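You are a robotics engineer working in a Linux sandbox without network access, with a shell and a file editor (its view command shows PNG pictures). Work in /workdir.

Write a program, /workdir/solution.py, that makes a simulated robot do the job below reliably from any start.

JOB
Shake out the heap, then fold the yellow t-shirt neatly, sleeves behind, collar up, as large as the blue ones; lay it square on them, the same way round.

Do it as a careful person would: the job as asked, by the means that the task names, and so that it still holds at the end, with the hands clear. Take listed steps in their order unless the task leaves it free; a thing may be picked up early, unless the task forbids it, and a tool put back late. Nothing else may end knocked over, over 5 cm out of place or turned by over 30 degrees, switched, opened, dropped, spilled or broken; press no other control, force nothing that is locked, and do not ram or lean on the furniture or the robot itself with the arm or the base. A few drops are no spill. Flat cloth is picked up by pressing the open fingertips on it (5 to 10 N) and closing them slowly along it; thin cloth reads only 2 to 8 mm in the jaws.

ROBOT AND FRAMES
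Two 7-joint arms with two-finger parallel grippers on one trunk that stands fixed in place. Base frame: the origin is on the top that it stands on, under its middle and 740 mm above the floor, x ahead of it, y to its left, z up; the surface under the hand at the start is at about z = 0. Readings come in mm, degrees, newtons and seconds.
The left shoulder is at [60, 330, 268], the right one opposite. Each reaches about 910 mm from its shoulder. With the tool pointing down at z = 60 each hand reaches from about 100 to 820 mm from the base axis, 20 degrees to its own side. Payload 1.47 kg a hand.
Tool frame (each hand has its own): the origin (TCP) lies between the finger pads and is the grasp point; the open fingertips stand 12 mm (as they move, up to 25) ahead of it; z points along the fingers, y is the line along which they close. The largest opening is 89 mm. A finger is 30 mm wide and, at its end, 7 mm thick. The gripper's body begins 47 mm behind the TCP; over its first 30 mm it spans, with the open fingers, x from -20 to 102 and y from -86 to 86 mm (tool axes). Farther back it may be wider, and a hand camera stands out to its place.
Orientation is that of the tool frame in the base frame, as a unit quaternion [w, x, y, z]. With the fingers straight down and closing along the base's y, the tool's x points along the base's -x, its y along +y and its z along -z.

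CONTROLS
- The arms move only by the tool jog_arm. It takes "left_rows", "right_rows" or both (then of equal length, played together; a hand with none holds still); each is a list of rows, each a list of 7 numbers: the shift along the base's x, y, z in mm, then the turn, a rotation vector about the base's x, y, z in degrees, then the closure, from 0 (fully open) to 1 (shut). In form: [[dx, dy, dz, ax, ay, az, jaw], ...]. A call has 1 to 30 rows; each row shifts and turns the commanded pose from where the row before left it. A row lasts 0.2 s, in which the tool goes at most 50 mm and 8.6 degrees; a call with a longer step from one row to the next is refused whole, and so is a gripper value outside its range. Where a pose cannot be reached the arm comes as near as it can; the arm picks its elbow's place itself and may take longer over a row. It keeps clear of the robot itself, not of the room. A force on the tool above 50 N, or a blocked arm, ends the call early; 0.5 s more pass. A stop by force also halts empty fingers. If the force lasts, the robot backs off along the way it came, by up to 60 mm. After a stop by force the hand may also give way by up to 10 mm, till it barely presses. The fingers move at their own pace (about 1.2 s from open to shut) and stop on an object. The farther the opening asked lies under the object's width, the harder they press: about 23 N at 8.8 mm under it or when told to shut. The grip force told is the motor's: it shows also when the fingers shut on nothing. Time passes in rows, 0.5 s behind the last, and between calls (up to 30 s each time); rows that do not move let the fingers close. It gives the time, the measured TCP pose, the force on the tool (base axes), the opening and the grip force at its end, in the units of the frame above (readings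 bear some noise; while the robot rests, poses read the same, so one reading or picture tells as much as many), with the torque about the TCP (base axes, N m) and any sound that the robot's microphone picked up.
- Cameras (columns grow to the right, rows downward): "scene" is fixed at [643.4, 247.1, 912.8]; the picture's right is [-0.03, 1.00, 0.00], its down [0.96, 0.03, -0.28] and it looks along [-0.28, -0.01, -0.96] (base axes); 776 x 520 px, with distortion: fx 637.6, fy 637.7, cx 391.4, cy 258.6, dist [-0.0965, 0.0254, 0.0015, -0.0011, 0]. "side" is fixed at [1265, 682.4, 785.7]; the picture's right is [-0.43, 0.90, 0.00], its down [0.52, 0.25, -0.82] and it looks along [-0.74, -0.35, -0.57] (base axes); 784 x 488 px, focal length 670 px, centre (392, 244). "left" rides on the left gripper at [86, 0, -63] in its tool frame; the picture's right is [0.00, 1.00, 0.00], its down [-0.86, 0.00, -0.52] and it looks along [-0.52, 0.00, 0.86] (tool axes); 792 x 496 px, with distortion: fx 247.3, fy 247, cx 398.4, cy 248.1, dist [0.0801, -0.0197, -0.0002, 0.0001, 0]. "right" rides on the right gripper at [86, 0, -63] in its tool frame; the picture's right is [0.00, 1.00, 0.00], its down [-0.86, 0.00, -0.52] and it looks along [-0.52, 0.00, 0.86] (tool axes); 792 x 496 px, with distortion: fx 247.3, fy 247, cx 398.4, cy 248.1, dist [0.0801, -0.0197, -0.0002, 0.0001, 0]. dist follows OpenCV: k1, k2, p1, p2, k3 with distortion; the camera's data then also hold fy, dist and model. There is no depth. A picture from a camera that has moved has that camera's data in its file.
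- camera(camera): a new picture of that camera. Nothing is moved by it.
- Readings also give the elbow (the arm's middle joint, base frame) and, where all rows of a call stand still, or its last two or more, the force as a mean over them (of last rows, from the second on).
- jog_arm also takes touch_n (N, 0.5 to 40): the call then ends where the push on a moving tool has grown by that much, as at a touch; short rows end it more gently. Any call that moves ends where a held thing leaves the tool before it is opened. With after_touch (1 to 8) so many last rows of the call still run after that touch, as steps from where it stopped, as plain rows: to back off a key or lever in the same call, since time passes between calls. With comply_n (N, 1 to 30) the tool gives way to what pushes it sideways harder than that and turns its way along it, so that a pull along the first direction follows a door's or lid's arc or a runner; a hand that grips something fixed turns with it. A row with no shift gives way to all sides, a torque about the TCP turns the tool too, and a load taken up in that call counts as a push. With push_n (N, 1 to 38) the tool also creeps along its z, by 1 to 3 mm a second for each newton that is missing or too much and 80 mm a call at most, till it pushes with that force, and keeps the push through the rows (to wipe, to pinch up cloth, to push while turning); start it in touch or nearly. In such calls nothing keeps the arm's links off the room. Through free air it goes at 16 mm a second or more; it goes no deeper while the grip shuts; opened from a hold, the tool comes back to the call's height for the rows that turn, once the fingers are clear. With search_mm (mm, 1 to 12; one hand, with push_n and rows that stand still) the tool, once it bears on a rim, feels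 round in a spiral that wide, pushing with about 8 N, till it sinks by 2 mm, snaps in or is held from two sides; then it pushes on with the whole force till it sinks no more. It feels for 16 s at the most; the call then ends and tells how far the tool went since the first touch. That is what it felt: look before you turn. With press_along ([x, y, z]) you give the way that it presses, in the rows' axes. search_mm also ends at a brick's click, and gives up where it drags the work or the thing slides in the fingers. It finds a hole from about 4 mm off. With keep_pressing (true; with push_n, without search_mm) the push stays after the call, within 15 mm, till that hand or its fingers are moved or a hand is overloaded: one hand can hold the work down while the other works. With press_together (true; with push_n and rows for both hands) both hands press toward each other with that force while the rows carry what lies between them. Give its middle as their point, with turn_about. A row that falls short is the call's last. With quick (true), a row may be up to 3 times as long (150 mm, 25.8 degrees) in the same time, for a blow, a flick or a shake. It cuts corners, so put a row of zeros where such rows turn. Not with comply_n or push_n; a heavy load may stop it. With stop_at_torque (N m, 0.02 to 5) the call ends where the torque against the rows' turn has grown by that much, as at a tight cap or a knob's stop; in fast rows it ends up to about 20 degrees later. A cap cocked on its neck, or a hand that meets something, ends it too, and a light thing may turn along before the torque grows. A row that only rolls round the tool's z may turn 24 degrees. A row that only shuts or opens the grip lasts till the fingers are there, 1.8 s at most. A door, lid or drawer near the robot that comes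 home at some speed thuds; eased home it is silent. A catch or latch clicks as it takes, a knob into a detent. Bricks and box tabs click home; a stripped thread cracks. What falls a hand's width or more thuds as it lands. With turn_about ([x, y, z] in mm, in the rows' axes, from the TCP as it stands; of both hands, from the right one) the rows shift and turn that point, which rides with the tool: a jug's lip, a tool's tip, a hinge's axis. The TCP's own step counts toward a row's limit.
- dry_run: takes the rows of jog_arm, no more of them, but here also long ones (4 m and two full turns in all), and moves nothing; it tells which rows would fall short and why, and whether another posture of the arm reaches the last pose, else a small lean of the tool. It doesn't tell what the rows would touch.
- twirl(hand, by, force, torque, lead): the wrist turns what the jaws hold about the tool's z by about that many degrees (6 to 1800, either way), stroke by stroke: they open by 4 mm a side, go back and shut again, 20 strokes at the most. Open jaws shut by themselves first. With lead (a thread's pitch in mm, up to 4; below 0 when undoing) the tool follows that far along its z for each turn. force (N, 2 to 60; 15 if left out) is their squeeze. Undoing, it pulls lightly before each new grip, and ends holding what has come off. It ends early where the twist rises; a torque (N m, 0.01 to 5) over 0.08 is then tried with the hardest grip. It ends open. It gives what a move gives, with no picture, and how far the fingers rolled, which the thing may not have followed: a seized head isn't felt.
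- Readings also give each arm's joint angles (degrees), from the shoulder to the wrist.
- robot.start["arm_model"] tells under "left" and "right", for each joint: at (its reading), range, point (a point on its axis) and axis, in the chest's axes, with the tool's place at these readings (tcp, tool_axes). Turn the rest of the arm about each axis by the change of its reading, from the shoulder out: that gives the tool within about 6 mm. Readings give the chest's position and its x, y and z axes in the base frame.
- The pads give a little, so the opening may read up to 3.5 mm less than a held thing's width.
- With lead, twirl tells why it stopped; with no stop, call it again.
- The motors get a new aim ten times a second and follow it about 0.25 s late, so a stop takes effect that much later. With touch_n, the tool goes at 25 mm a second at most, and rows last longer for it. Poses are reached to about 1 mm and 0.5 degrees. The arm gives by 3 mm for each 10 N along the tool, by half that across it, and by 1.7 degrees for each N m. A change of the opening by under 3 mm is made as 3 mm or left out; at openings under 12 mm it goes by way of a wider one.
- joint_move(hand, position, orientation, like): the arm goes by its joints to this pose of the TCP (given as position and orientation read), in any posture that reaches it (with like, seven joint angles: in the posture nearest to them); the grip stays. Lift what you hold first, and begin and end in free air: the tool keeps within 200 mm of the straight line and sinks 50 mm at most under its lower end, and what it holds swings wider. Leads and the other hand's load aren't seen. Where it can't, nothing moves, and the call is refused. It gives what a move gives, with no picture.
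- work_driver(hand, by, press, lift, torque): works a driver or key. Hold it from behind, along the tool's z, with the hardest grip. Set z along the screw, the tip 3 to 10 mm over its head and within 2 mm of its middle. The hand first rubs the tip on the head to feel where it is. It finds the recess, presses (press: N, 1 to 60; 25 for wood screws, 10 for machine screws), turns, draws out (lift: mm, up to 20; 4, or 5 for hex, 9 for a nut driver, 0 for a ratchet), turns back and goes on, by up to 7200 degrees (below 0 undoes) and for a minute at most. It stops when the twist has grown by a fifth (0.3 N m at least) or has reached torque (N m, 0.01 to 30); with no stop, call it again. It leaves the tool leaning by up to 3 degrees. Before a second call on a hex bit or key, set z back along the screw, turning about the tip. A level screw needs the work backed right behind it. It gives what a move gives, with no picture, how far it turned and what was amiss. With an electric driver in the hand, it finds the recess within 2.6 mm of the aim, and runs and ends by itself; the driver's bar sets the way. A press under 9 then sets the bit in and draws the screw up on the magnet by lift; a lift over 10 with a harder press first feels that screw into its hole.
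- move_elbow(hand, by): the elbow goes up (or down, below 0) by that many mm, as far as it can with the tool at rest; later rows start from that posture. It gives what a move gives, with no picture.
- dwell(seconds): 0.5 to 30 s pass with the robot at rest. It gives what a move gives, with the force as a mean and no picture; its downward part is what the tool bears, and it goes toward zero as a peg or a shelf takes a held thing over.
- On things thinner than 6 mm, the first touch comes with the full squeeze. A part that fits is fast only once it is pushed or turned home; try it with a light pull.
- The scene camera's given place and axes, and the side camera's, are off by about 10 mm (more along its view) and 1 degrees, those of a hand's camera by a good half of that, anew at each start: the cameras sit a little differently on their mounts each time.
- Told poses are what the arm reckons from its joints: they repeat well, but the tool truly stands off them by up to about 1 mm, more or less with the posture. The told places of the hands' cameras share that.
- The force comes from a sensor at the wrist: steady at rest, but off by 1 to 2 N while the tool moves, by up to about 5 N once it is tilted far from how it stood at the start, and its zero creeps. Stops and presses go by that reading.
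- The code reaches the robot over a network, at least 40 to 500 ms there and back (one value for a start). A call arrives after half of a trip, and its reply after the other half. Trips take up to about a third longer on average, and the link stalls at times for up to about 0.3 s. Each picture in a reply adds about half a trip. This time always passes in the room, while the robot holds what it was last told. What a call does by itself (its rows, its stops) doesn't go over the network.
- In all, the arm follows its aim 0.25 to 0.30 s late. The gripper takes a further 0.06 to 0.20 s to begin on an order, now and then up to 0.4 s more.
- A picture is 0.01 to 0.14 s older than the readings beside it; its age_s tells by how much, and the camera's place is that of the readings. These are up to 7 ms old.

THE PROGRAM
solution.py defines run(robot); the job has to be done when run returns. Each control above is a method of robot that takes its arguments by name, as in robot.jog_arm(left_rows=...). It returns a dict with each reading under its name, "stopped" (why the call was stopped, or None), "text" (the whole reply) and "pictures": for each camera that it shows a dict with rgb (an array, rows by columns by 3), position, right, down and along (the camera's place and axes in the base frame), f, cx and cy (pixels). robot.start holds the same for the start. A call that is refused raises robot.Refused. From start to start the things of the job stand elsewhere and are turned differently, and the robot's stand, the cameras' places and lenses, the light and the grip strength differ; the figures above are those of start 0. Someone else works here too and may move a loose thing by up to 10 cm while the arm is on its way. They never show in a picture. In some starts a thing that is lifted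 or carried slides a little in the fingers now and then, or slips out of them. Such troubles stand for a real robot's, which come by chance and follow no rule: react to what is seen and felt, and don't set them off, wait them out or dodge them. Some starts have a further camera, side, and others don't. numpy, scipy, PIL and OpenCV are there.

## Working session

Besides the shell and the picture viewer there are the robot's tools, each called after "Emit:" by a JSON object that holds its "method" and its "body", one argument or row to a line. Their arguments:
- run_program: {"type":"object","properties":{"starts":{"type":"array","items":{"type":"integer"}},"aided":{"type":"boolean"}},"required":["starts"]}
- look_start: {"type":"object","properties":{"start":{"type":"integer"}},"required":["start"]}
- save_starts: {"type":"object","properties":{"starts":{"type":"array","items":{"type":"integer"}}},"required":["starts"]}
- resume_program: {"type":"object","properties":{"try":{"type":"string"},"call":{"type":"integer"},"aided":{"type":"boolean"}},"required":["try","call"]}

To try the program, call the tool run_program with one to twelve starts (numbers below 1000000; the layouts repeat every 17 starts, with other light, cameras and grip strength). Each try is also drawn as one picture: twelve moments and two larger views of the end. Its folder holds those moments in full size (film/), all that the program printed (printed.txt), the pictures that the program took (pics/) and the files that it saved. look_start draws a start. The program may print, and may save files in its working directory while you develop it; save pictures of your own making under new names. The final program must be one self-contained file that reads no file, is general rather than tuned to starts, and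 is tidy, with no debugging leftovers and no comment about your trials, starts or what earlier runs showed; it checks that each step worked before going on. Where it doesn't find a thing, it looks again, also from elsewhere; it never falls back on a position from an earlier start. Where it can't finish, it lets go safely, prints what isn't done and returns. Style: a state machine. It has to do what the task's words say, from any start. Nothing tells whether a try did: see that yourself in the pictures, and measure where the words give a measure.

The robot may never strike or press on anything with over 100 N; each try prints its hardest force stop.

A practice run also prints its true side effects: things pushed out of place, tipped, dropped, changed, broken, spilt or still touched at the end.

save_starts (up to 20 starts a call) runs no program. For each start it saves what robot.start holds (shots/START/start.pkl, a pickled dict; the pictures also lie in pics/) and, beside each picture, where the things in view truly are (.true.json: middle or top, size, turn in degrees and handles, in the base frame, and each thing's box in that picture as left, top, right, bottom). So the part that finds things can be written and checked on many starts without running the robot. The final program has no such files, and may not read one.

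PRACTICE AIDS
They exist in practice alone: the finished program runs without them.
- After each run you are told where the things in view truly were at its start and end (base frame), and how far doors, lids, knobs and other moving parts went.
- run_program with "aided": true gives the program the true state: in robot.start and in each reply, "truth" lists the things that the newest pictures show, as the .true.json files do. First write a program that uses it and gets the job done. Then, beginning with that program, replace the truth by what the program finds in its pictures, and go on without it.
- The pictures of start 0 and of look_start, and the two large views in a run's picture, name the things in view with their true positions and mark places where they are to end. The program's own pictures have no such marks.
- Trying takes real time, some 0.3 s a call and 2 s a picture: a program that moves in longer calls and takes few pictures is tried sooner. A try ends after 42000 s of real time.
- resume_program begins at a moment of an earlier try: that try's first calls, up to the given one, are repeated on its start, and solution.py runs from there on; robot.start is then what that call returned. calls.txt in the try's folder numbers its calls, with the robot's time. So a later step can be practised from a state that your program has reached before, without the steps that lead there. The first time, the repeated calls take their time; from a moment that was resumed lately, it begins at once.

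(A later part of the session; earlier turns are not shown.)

View /tmp/m.jpg

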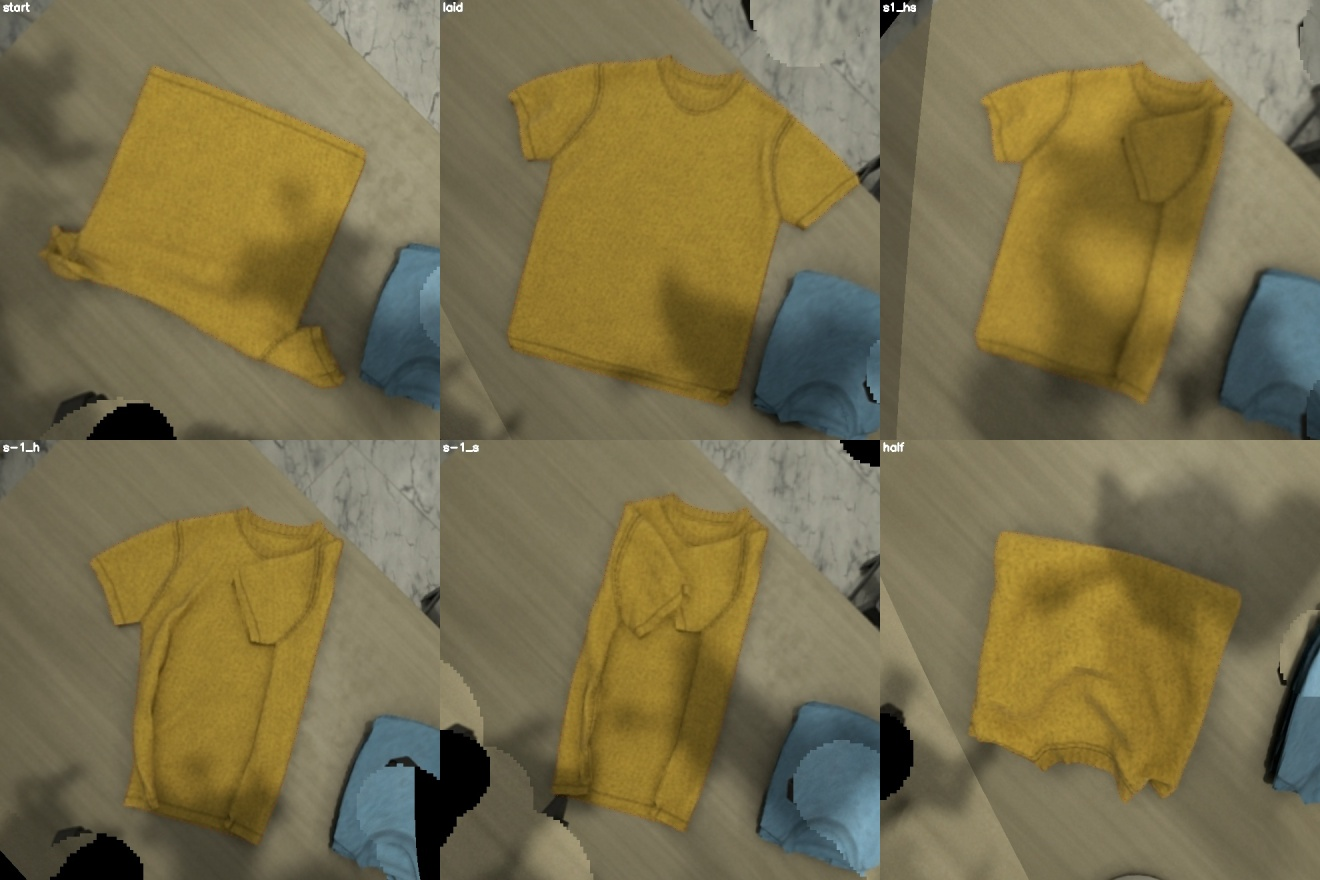

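```bash
cd /workdir && ls runs/017_start1 runs/018_start1; python dev/sheet.py 3 440 runs/017_start1/c*.jpg runs/018_start1/c*pile*.jpg; dev/pr.sh 017 260 | grep -E "SEE|BOX|hem|^\["
```

```text
runs/017_start1:
c05_half.jpg
c08_mid.jpg
c11_tow.jpg
c17_pile.jpg
calls.txt
film
film.png
log.pkl
p01_half5_left.jpg
p02_half5_right.jpg
p03_half5_side.jpg
p04_half8_side.jpg
p06_half_side.jpg
p07_mid5_side.jpg
p09_mid_side.jpg
p10_tow5_side.jpg
p12_tow_side.jpg
p13_lift5_left.jpg
p14_lift5_right.jpg
p15_lift5_side.jpg
p16_lift10_side.jpg
p18_pile_side.jpg
pics
printed.txt
see_half.pkl
see_mid.pkl
see_pile.pkl
see_tow.pkl
solution.py

runs/018_start1:
c05_half.jpg
c10_pile.jpg
calls.txt
film
film.png
log.pkl
p01_half5_left.jpg
p02_half5_right.jpg
p03_half5_side.jpg
p04_half8_side.jpg
p06_half_side.jpg
p07_side4_right.jpg
p08_side4_side.jpg
p09_side8_side.jpg
p11_pile_side.jpg
pics
printed.txt
see_half.pkl
see_pile.pkl
solution.py
hem -2.3333333333333286 top 475.5
  SEE half area 55476.0 {'size': None, 'top_z': 44.0, 'lies_open': 0.32, 'own_corners': [[280.0, 449.0, 12.0], [260.0, 342.0, 14.0], [330.0, 267.0, 11.0], [368.0, 436.0, 9.0]], 'neck': [277.0, 368.0, 5.0]}
BOX half [365.  357.2   0. ] 165.8 [251.  227.4]
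  SEE mid area 55340.0 {'size': None, 'top_z': 45.0, 'lies_open': 0.31, 'own_corners': [[402.0, 418.0, 12.0], [382.0, 313.0, 14.0], [451.0, 238.0, 11.0], [490.0, 406.0, 9.0]], 'neck': [399.0, 338.0, 5.0]}
BOX mid [487.1 329.    0. ] 166.2 [249.5 228. ]
  SEE tow area 56720.0 {'size': None, 'top_z': 48.0, 'lies_open': 0.32, 'own_corners': [[508.0, 308.0, 13.0], [467.0, 206.0, 15.0], [520.0, 119.0, 13.0], [592.0, 277.0, 10.0]], 'neck': [488.0, 227.0, 5.0]}
BOX tow [575.8 200.1   0. ] 155.8 [252.2 232.2]
  SEE pile area 43840.0 {'size': None, 'top_z': 84.0, 'lies_open': 0.32, 'own_corners': [[219.0, 147.0, 56.0], [179.0, 50.0, 57.0], [247.0, -36.0, 50.0], [310.0, 133.0, 49.0]], 'neck': [177.0, 76.0, 47.0]}
BOX pile [291.6  66.7   0. ] 164.0 [225.  199.3]
[ 8.7 -2.3]
```

View /tmp/m.jpg

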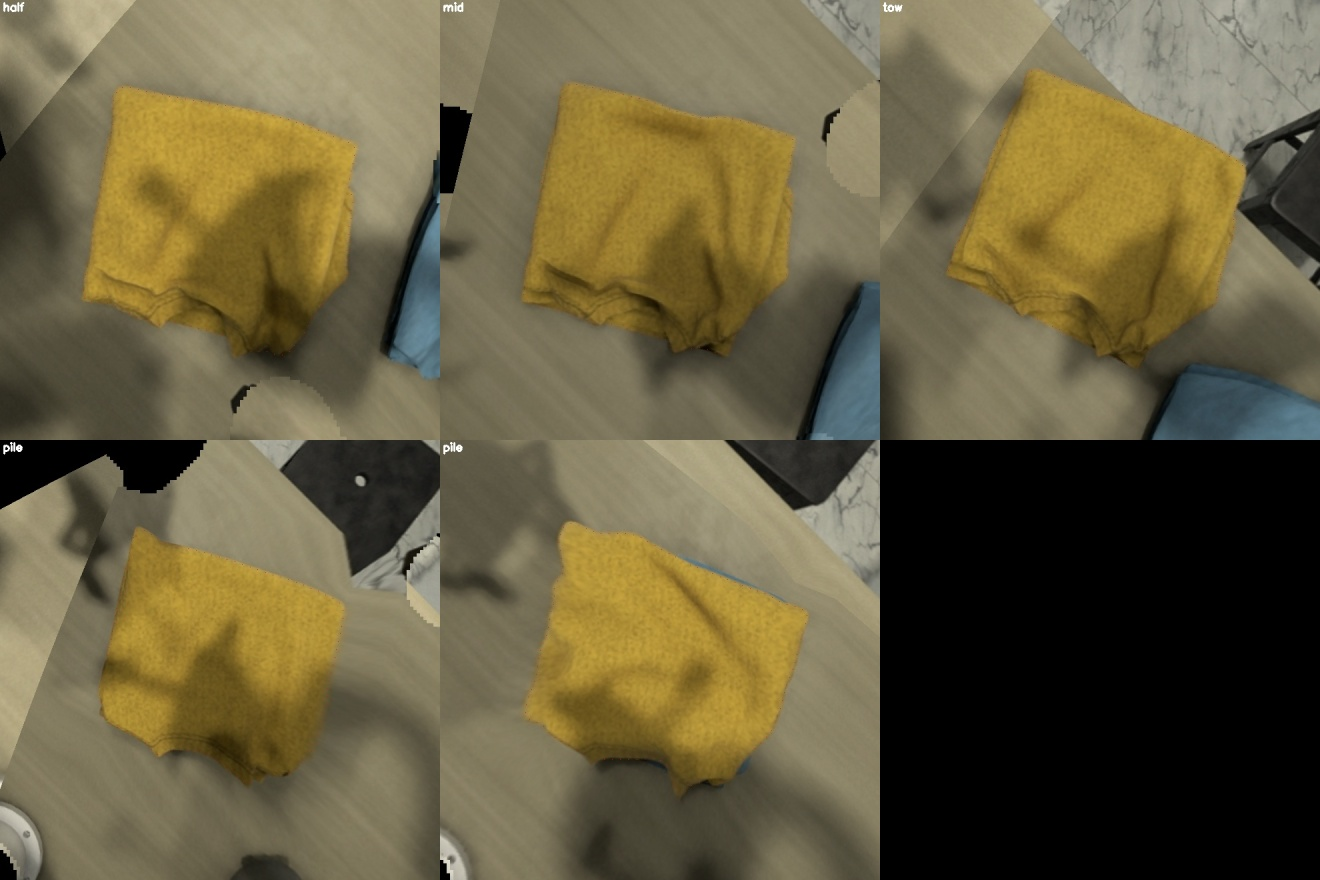

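```bash
cd /workdir && cp -r src data/src_018 && python - <<'EOF'
import sys; sys.path.insert(0,'dev')
from ed import edit
s=open('src/b_arm.py').read()
a=s.index('    def clearance(self, hand, q, others=None):'); b=s.index('    def tucked(self, hand):')
s=s[:a]+'''    def gaps(self, centres, others=None):
        """The gaps from an arm's spheres to the room, to its own shoulder and to the other arm's spheres."""
        own = sphere_gaps(centres[..., WRIST:, :], RADII[WRIST:], centres[..., :SHOULDER + 1, :], RADII[:SHOULDER + 1])
        between = [] if others is None else [sphere_gaps(centres, RADII, others, RADII)]
        return np.concatenate([self.room.gaps(centres)[..., 4:], own + 5, *between], -1)

    def clearance(self, hand, q, others=None):
        return self.gaps(self.arms[hand].spheres(q), others).min(-1)

    def faults(self, hand, q, miss, gaps):
        """What is amiss in each posture: 0 where there is room to spare, over 3 where it will not do."""
        limits = self.arms[hand].limits
        spare = np.degrees(np.minimum(q - limits[:, 0], limits[:, 1] - q))
        spare[..., 3] = np.minimum(spare[..., 3], (np.degrees(q[..., 3]) - STRAIGHT_ELBOW) / 2)
        return np.maximum(np.concatenate([(ROOMY - gaps) / 9, (10 - spare) / 2.5, miss[..., None] / 3 - 1], -1), 0)

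    def strain(self, hand, q, miss, others=None):
        """Under 1 for a posture with room to spare, over 10 for one that will not do."""
        return self.faults(hand, q, miss, self.gaps(self.arms[hand].spheres(q), others)).max(-1) ** 2

'''+s[b:]
a=s.index('class Key:')
s=s[:a]+'''class Key:
    """A key point of a hand's path. The tool points down at a yaw and leans along a level vector, in degrees.
    The planner may add as much turn about the tool's x (roll), y (pitch) and z (swing) as given, and may shift
    the hands together along x, y and z and turn them about their middle by as much as they may roam."""

    def __init__(self, position, yaw, roll, pitch, swing, lean=0 * UP, roam=(0, 0, 0, 0)):
        self.position, self.yaw = np.array(position, float), float(yaw)
        self.loose, self.lean, self.roam = (roll, pitch, swing), lean, roam

    def frame(self):
        return tool_down(self.yaw, norm(self.lean), bearing(self.lean))


def between_keys(places, frames, stages):
    """Poses part of the way from key to key: stage 2.5 is midway between keys 2 and 3."""
    key = np.minimum(np.asarray(stages).astype(int), places.shape[-2] - 2)
    share = (stages - key)[..., None]
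    turn = turn_between(frames[..., key, :, :], frames[..., key + 1, :, :])
    return ((1 - share) * places[..., key, :] + share * places[..., key + 1, :], spin(share * turn) @ frames[..., key, :, :])


class Course:
    """The way of one hand or both along their keys. What the keys leave open is settled by numbers from -1 to 1:
    for each hand the swivel of its elbow at the start and its turns at each key, then the roaming at each key."""

    def __init__(self, planner, keys):
        self.planner, self.hands = planner, list(keys)
        self.places, self.yaws, self.loose, self.wanted = (
            {hand: np.array([part(key) for key in keys[hand]], float) for hand in keys}
            for part in (lambda key: key.position, lambda key: key.yaw, lambda key: key.loose, Key.frame))
        self.roam = np.array([key.roam for key in keys[self.hands[0]]], float)
        self.count = count = len(self.roam)
        self.play = np.concatenate([np.r_[1, self.loose[hand].ravel()] for hand in keys] + [self.roam.ravel()])
        index = np.arange(len(self.play))
        self.numbers = {hand: np.r_[index[k * (1 + 3 * count):][:1 + 3 * count], index[-4 * count:]] for k, hand in enumerate(keys)}
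        legs = np.max([np.maximum(norm(np.diff(self.places[hand], axis=0)) / 70, np.abs(np.diff(self.yaws[hand])) / 20)
                       for hand in keys], 0)
        self.stages = np.r_[0, np.concatenate([key + np.linspace(0, 1, int(leg) + 2)[1:] for key, leg in enumerate(legs)])]
        self.begun = None       # the arms' postures at the first of the stages, once they are on their way
        self.settled = self.postures = self.strain = self.cost = None

    def key_poses(self, hand, numbers):
        turns = numbers[:, 1:1 + 3 * self.count].reshape(-1, self.count, 3) * self.loose[hand]
        roams = numbers[:, -4 * self.count:].reshape(-1, self.count, 4) * self.roam
        axes = np.radians(turns[..., None, :]) * tool_down(self.yaws[hand])
        both = spin(np.radians(roams[..., 3:]) * UP)
        frames = both @ spin(axes[..., 2]) @ spin(axes[..., 0] + axes[..., 1]) @ self.wanted[hand]
        middle = np.mean(list(self.places.values()), 0)
        places = middle + roams[..., :3] + (both @ (self.places[hand] - middle)[..., None])[..., 0]
        return places + sag(frames, 0.0)[..., None] * UP, frames

    def poses(self, stage):
        """Each hand's place and frame at a key, or part of the way on to the next."""
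        keys = {hand: self.key_poses(hand, self.settled[None, self.numbers[hand]]) for hand in self.hands}
        return {hand: between_keys(places[0], frames[0], np.float64(stage)) for hand, (places, frames) in keys.items()}

    def track(self, hand, numbers):
        """One arm's postures, spheres and faults at all stages, and what else is not to its liking."""
        planner, arm = self.planner, self.planner.arms[hand]
        places, frames = self.key_poses(hand, numbers)
        if self.begun:
            q, miss = np.tile(self.begun[hand], (len(numbers), 1)), np.zeros(len(numbers))
            places[:, int(self.stages[0])], frames[:, int(self.stages[0])] = arm.pose(q)
        else:
            q, miss = arm.postures(places[:, 0], frames[:, 0], 1.3 * numbers[:, 0])
            miss = np.maximum(miss, 13 - 0.4 * arm.plainness(q))
        places, frames = between_keys(places, frames, self.stages)
        steps = [(q, miss)]
        for stage in range(1, len(self.stages)):
            steps.append(arm.follow(steps[-1][0], places[:, stage], frames[:, stage], 3))
        q, miss = (np.stack(part, 1) for part in zip(*steps))
        centres = arm.spheres(q.reshape(-1, 7)).reshape(*miss.shape, -1, 3)
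        gaps = planner.gaps(centres, planner.columns[other(hand)] if len(self.hands) == 1 else None)
        angles = np.degrees(q)
        # The controller is hard to foretell with the elbow shut or swung far out, or with the wrist straight.
        unsure = np.maximum(np.c_[angles[..., 3] - 145, np.abs(angles[..., 2]) - 75, 25 - np.abs(angles[..., 5])], 0) / 20
        dislikes = np.c_[unsure, 0.8 * np.diff(q, axis=1).reshape(len(q), -1), 0.5 * numbers]
        return q, centres, planner.faults(hand, q, miss, gaps).reshape(len(q), -1), dislikes

    def judge(self, settings):
        """For many settings of the numbers: the residuals of each arm and of the pair, the strain and the postures."""
        faults, dislikes, postures, centres = {}, {}, {}, {}
        for hand in self.hands:
            numbers, back = np.unique(settings[:, self.numbers[hand]], axis=0, return_inverse=True)
            postures[hand], centres[hand], faults[hand], dislikes[hand] = (part[back.ravel()] for part in self.track(hand, numbers))
        if len(self.hands) == 2:
            left, right = centres["left"], centres["right"]
            cloth = left[..., -1:, :2] + np.linspace(0, 1, 6)[:, None] * (right - left)[..., -1:, :2]
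            gaps = np.concatenate([sphere_gaps(left, RADII, right, RADII),
                                   sphere_gaps(cloth, -20, self.planner.posts[:, :2], self.planner.posts[:, 2])], -1)
            faults["pair"] = np.maximum(ROOMY - gaps, 0).reshape(len(gaps), -1) / 9
        residuals = {part: np.c_[0.6 * amiss ** 1.5, dislikes.get(part, amiss[:, :0])] for part, amiss in faults.items()}
        return residuals, np.max([amiss.max(1) for amiss in faults.values()], 0) ** 2, postures

    def choose(self, settings):
        """Keep the best of these settings."""
        residuals, strains, postures = self.judge(settings)
        costs = sum((part ** 2).sum(1) for part in residuals.values())
        best = costs.argmin()
        self.settled, self.strain, self.cost = settings[best], strains[best], costs[best]
        self.postures = {hand: postures[hand][best] for hand in self.hands}

    def draft(self, count=64):
        """Settle the numbers roughly: draw some round an easy lean, and pair the best of each hand."""
        rng, settings = self.planner.rng, np.zeros((count, len(self.play)))
        for hand in self.hands:
            away, loose = self.places[hand] - self.planner.arms[hand].base, np.maximum(self.loose[hand], 1)
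            easy = np.einsum("kab,ka->kb", tool_down(self.yaws[hand]), easy_lean(away)[:, None] * heading(bearing(away) - 90))
            drift = (0.85 * rng.normal(size=(count, 1, 3)) + 0.35 * rng.normal(size=(count, self.count, 3))) * np.linspace(0, 1.5, count)[:, None, None]
            turns = np.clip(easy / loose, -1, 1) + 0.5 * drift * np.minimum(loose, 50) / loose
            settings[:, self.numbers[hand][:1 + turns[0].size]] = np.c_[0.45 * rng.normal(size=count), turns.reshape(count, -1)]
        settings = np.clip(settings, -1, 1) * (self.play > 0)
        residuals, pairs = self.judge(settings)[0], np.zeros((7 ** len(self.hands), len(self.play)))
        for hand, ranks in zip(self.hands, np.indices([7] * len(self.hands))):
            best = np.argsort((residuals[hand] ** 2).sum(1))[ranks.ravel()]
            pairs[:, self.numbers[hand]] = settings[best][:, self.numbers[hand]]
        self.choose(pairs)
        return self

    def polish(self, rounds=14):
        """Improve the numbers by damped least squares."""
        nudges = 0.02 * np.eye(len(self.play))[self.play > 0]
        for done in range(rounds):
            cost, now = self.cost, self.settled
            residuals = np.concatenate(list(self.judge(np.r_[[now], now + nudges])[0].values()), 1)
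            slopes = residuals[1:] - residuals[0]
            pull = -slopes @ residuals[0]
            free = np.sign(pull) * now[self.play > 0] < 1
            gram = slopes[free] @ slopes[free].T
            steps = [np.linalg.solve(gram + damping * np.eye(len(gram)), pull[free]) @ nudges[free]
                     for damping in 2e-5 * max(cost, 10) * 4.0 ** np.arange(-1, 6)]
            self.choose(np.clip(now + np.r_[[0 * now], steps], -1, 1))
            if self.cost > cost - max(0.04 * cost, 0.4) or (self.strain > 14 and self.cost * (self.cost / cost) ** (rounds - done) > 600):
                break
        return self

    def go_on(self, key, postures):
        """Reckon the rest of the way anew from the arms' true postures at a key. Tells whether it can be done."""
        self.begun, self.stages = postures, self.stages[self.stages >= key]
        planned = self.strain
        self.choose(self.settled[None])
        if self.strain > max(planned + 1.5, 5):
            self.polish(5)
        return self.strain < 14
'''
open('src/b_arm.py','w').write(s)
edit('src/b_arm.py',('''    def plain(self, q):
        """Whether a joint move can be trusted to end in these postures: the wrist is well ahead of the first axis."""
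        wrist = self.spheres(q)[:, WRIST + 1] - self.base
        return (q[:, 1] > -1.0) & ((wrist * heading(np.degrees(q[:, 0] * self.axes[0, 2]))).sum(1) > 110)
''','''    def plainness(self, q):
        """Above 0 where a joint move can be trusted to end in the posture: the wrist is well ahead of the first axis."""
        wrist = self.spheres(q)[:, WRIST + 1] - self.base
        return np.minimum(200 * (q[:, 1] + 1), (wrist * heading(np.degrees(q[:, 0] * self.axes[0, 2]))).sum(1) - 110)

    def plain(self, q):
        return self.plainness(q) > 0
'''),
('STRAIGHT_ELBOW = 26.0\n','STRAIGHT_ELBOW = 26.0\nROOMY = 40.0        # a gap that leaves room to spare\n'),
('''        self.columns = {hand: arm.base + column for hand, arm in arms.items()}
''','''        self.columns = {hand: arm.base + column for hand, arm in arms.items()}
        # What hanging cloth has to pass: x, y and radius of the feet, the pole and the bar on it.
        self.posts = np.array([(*arm.base[:2], 52) for arm in arms.values()] + [(0, 0, 46), (-70, 0, 36)])
'''))
EOF
python - <<'EOF'
import sys; sys.path.insert(0,'/workdir/dev')
from lib import *
s=start(1); print(s['arm_model']['left']['range'])
EOF
```

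```text
[[-175.0, 175.0], [-116.0, 118.0], [-175.0, 175.0], [-3.0, 181.0], [-175.0, 175.0], [-95.0, 178.0], [-175.0, 175.0]]
```

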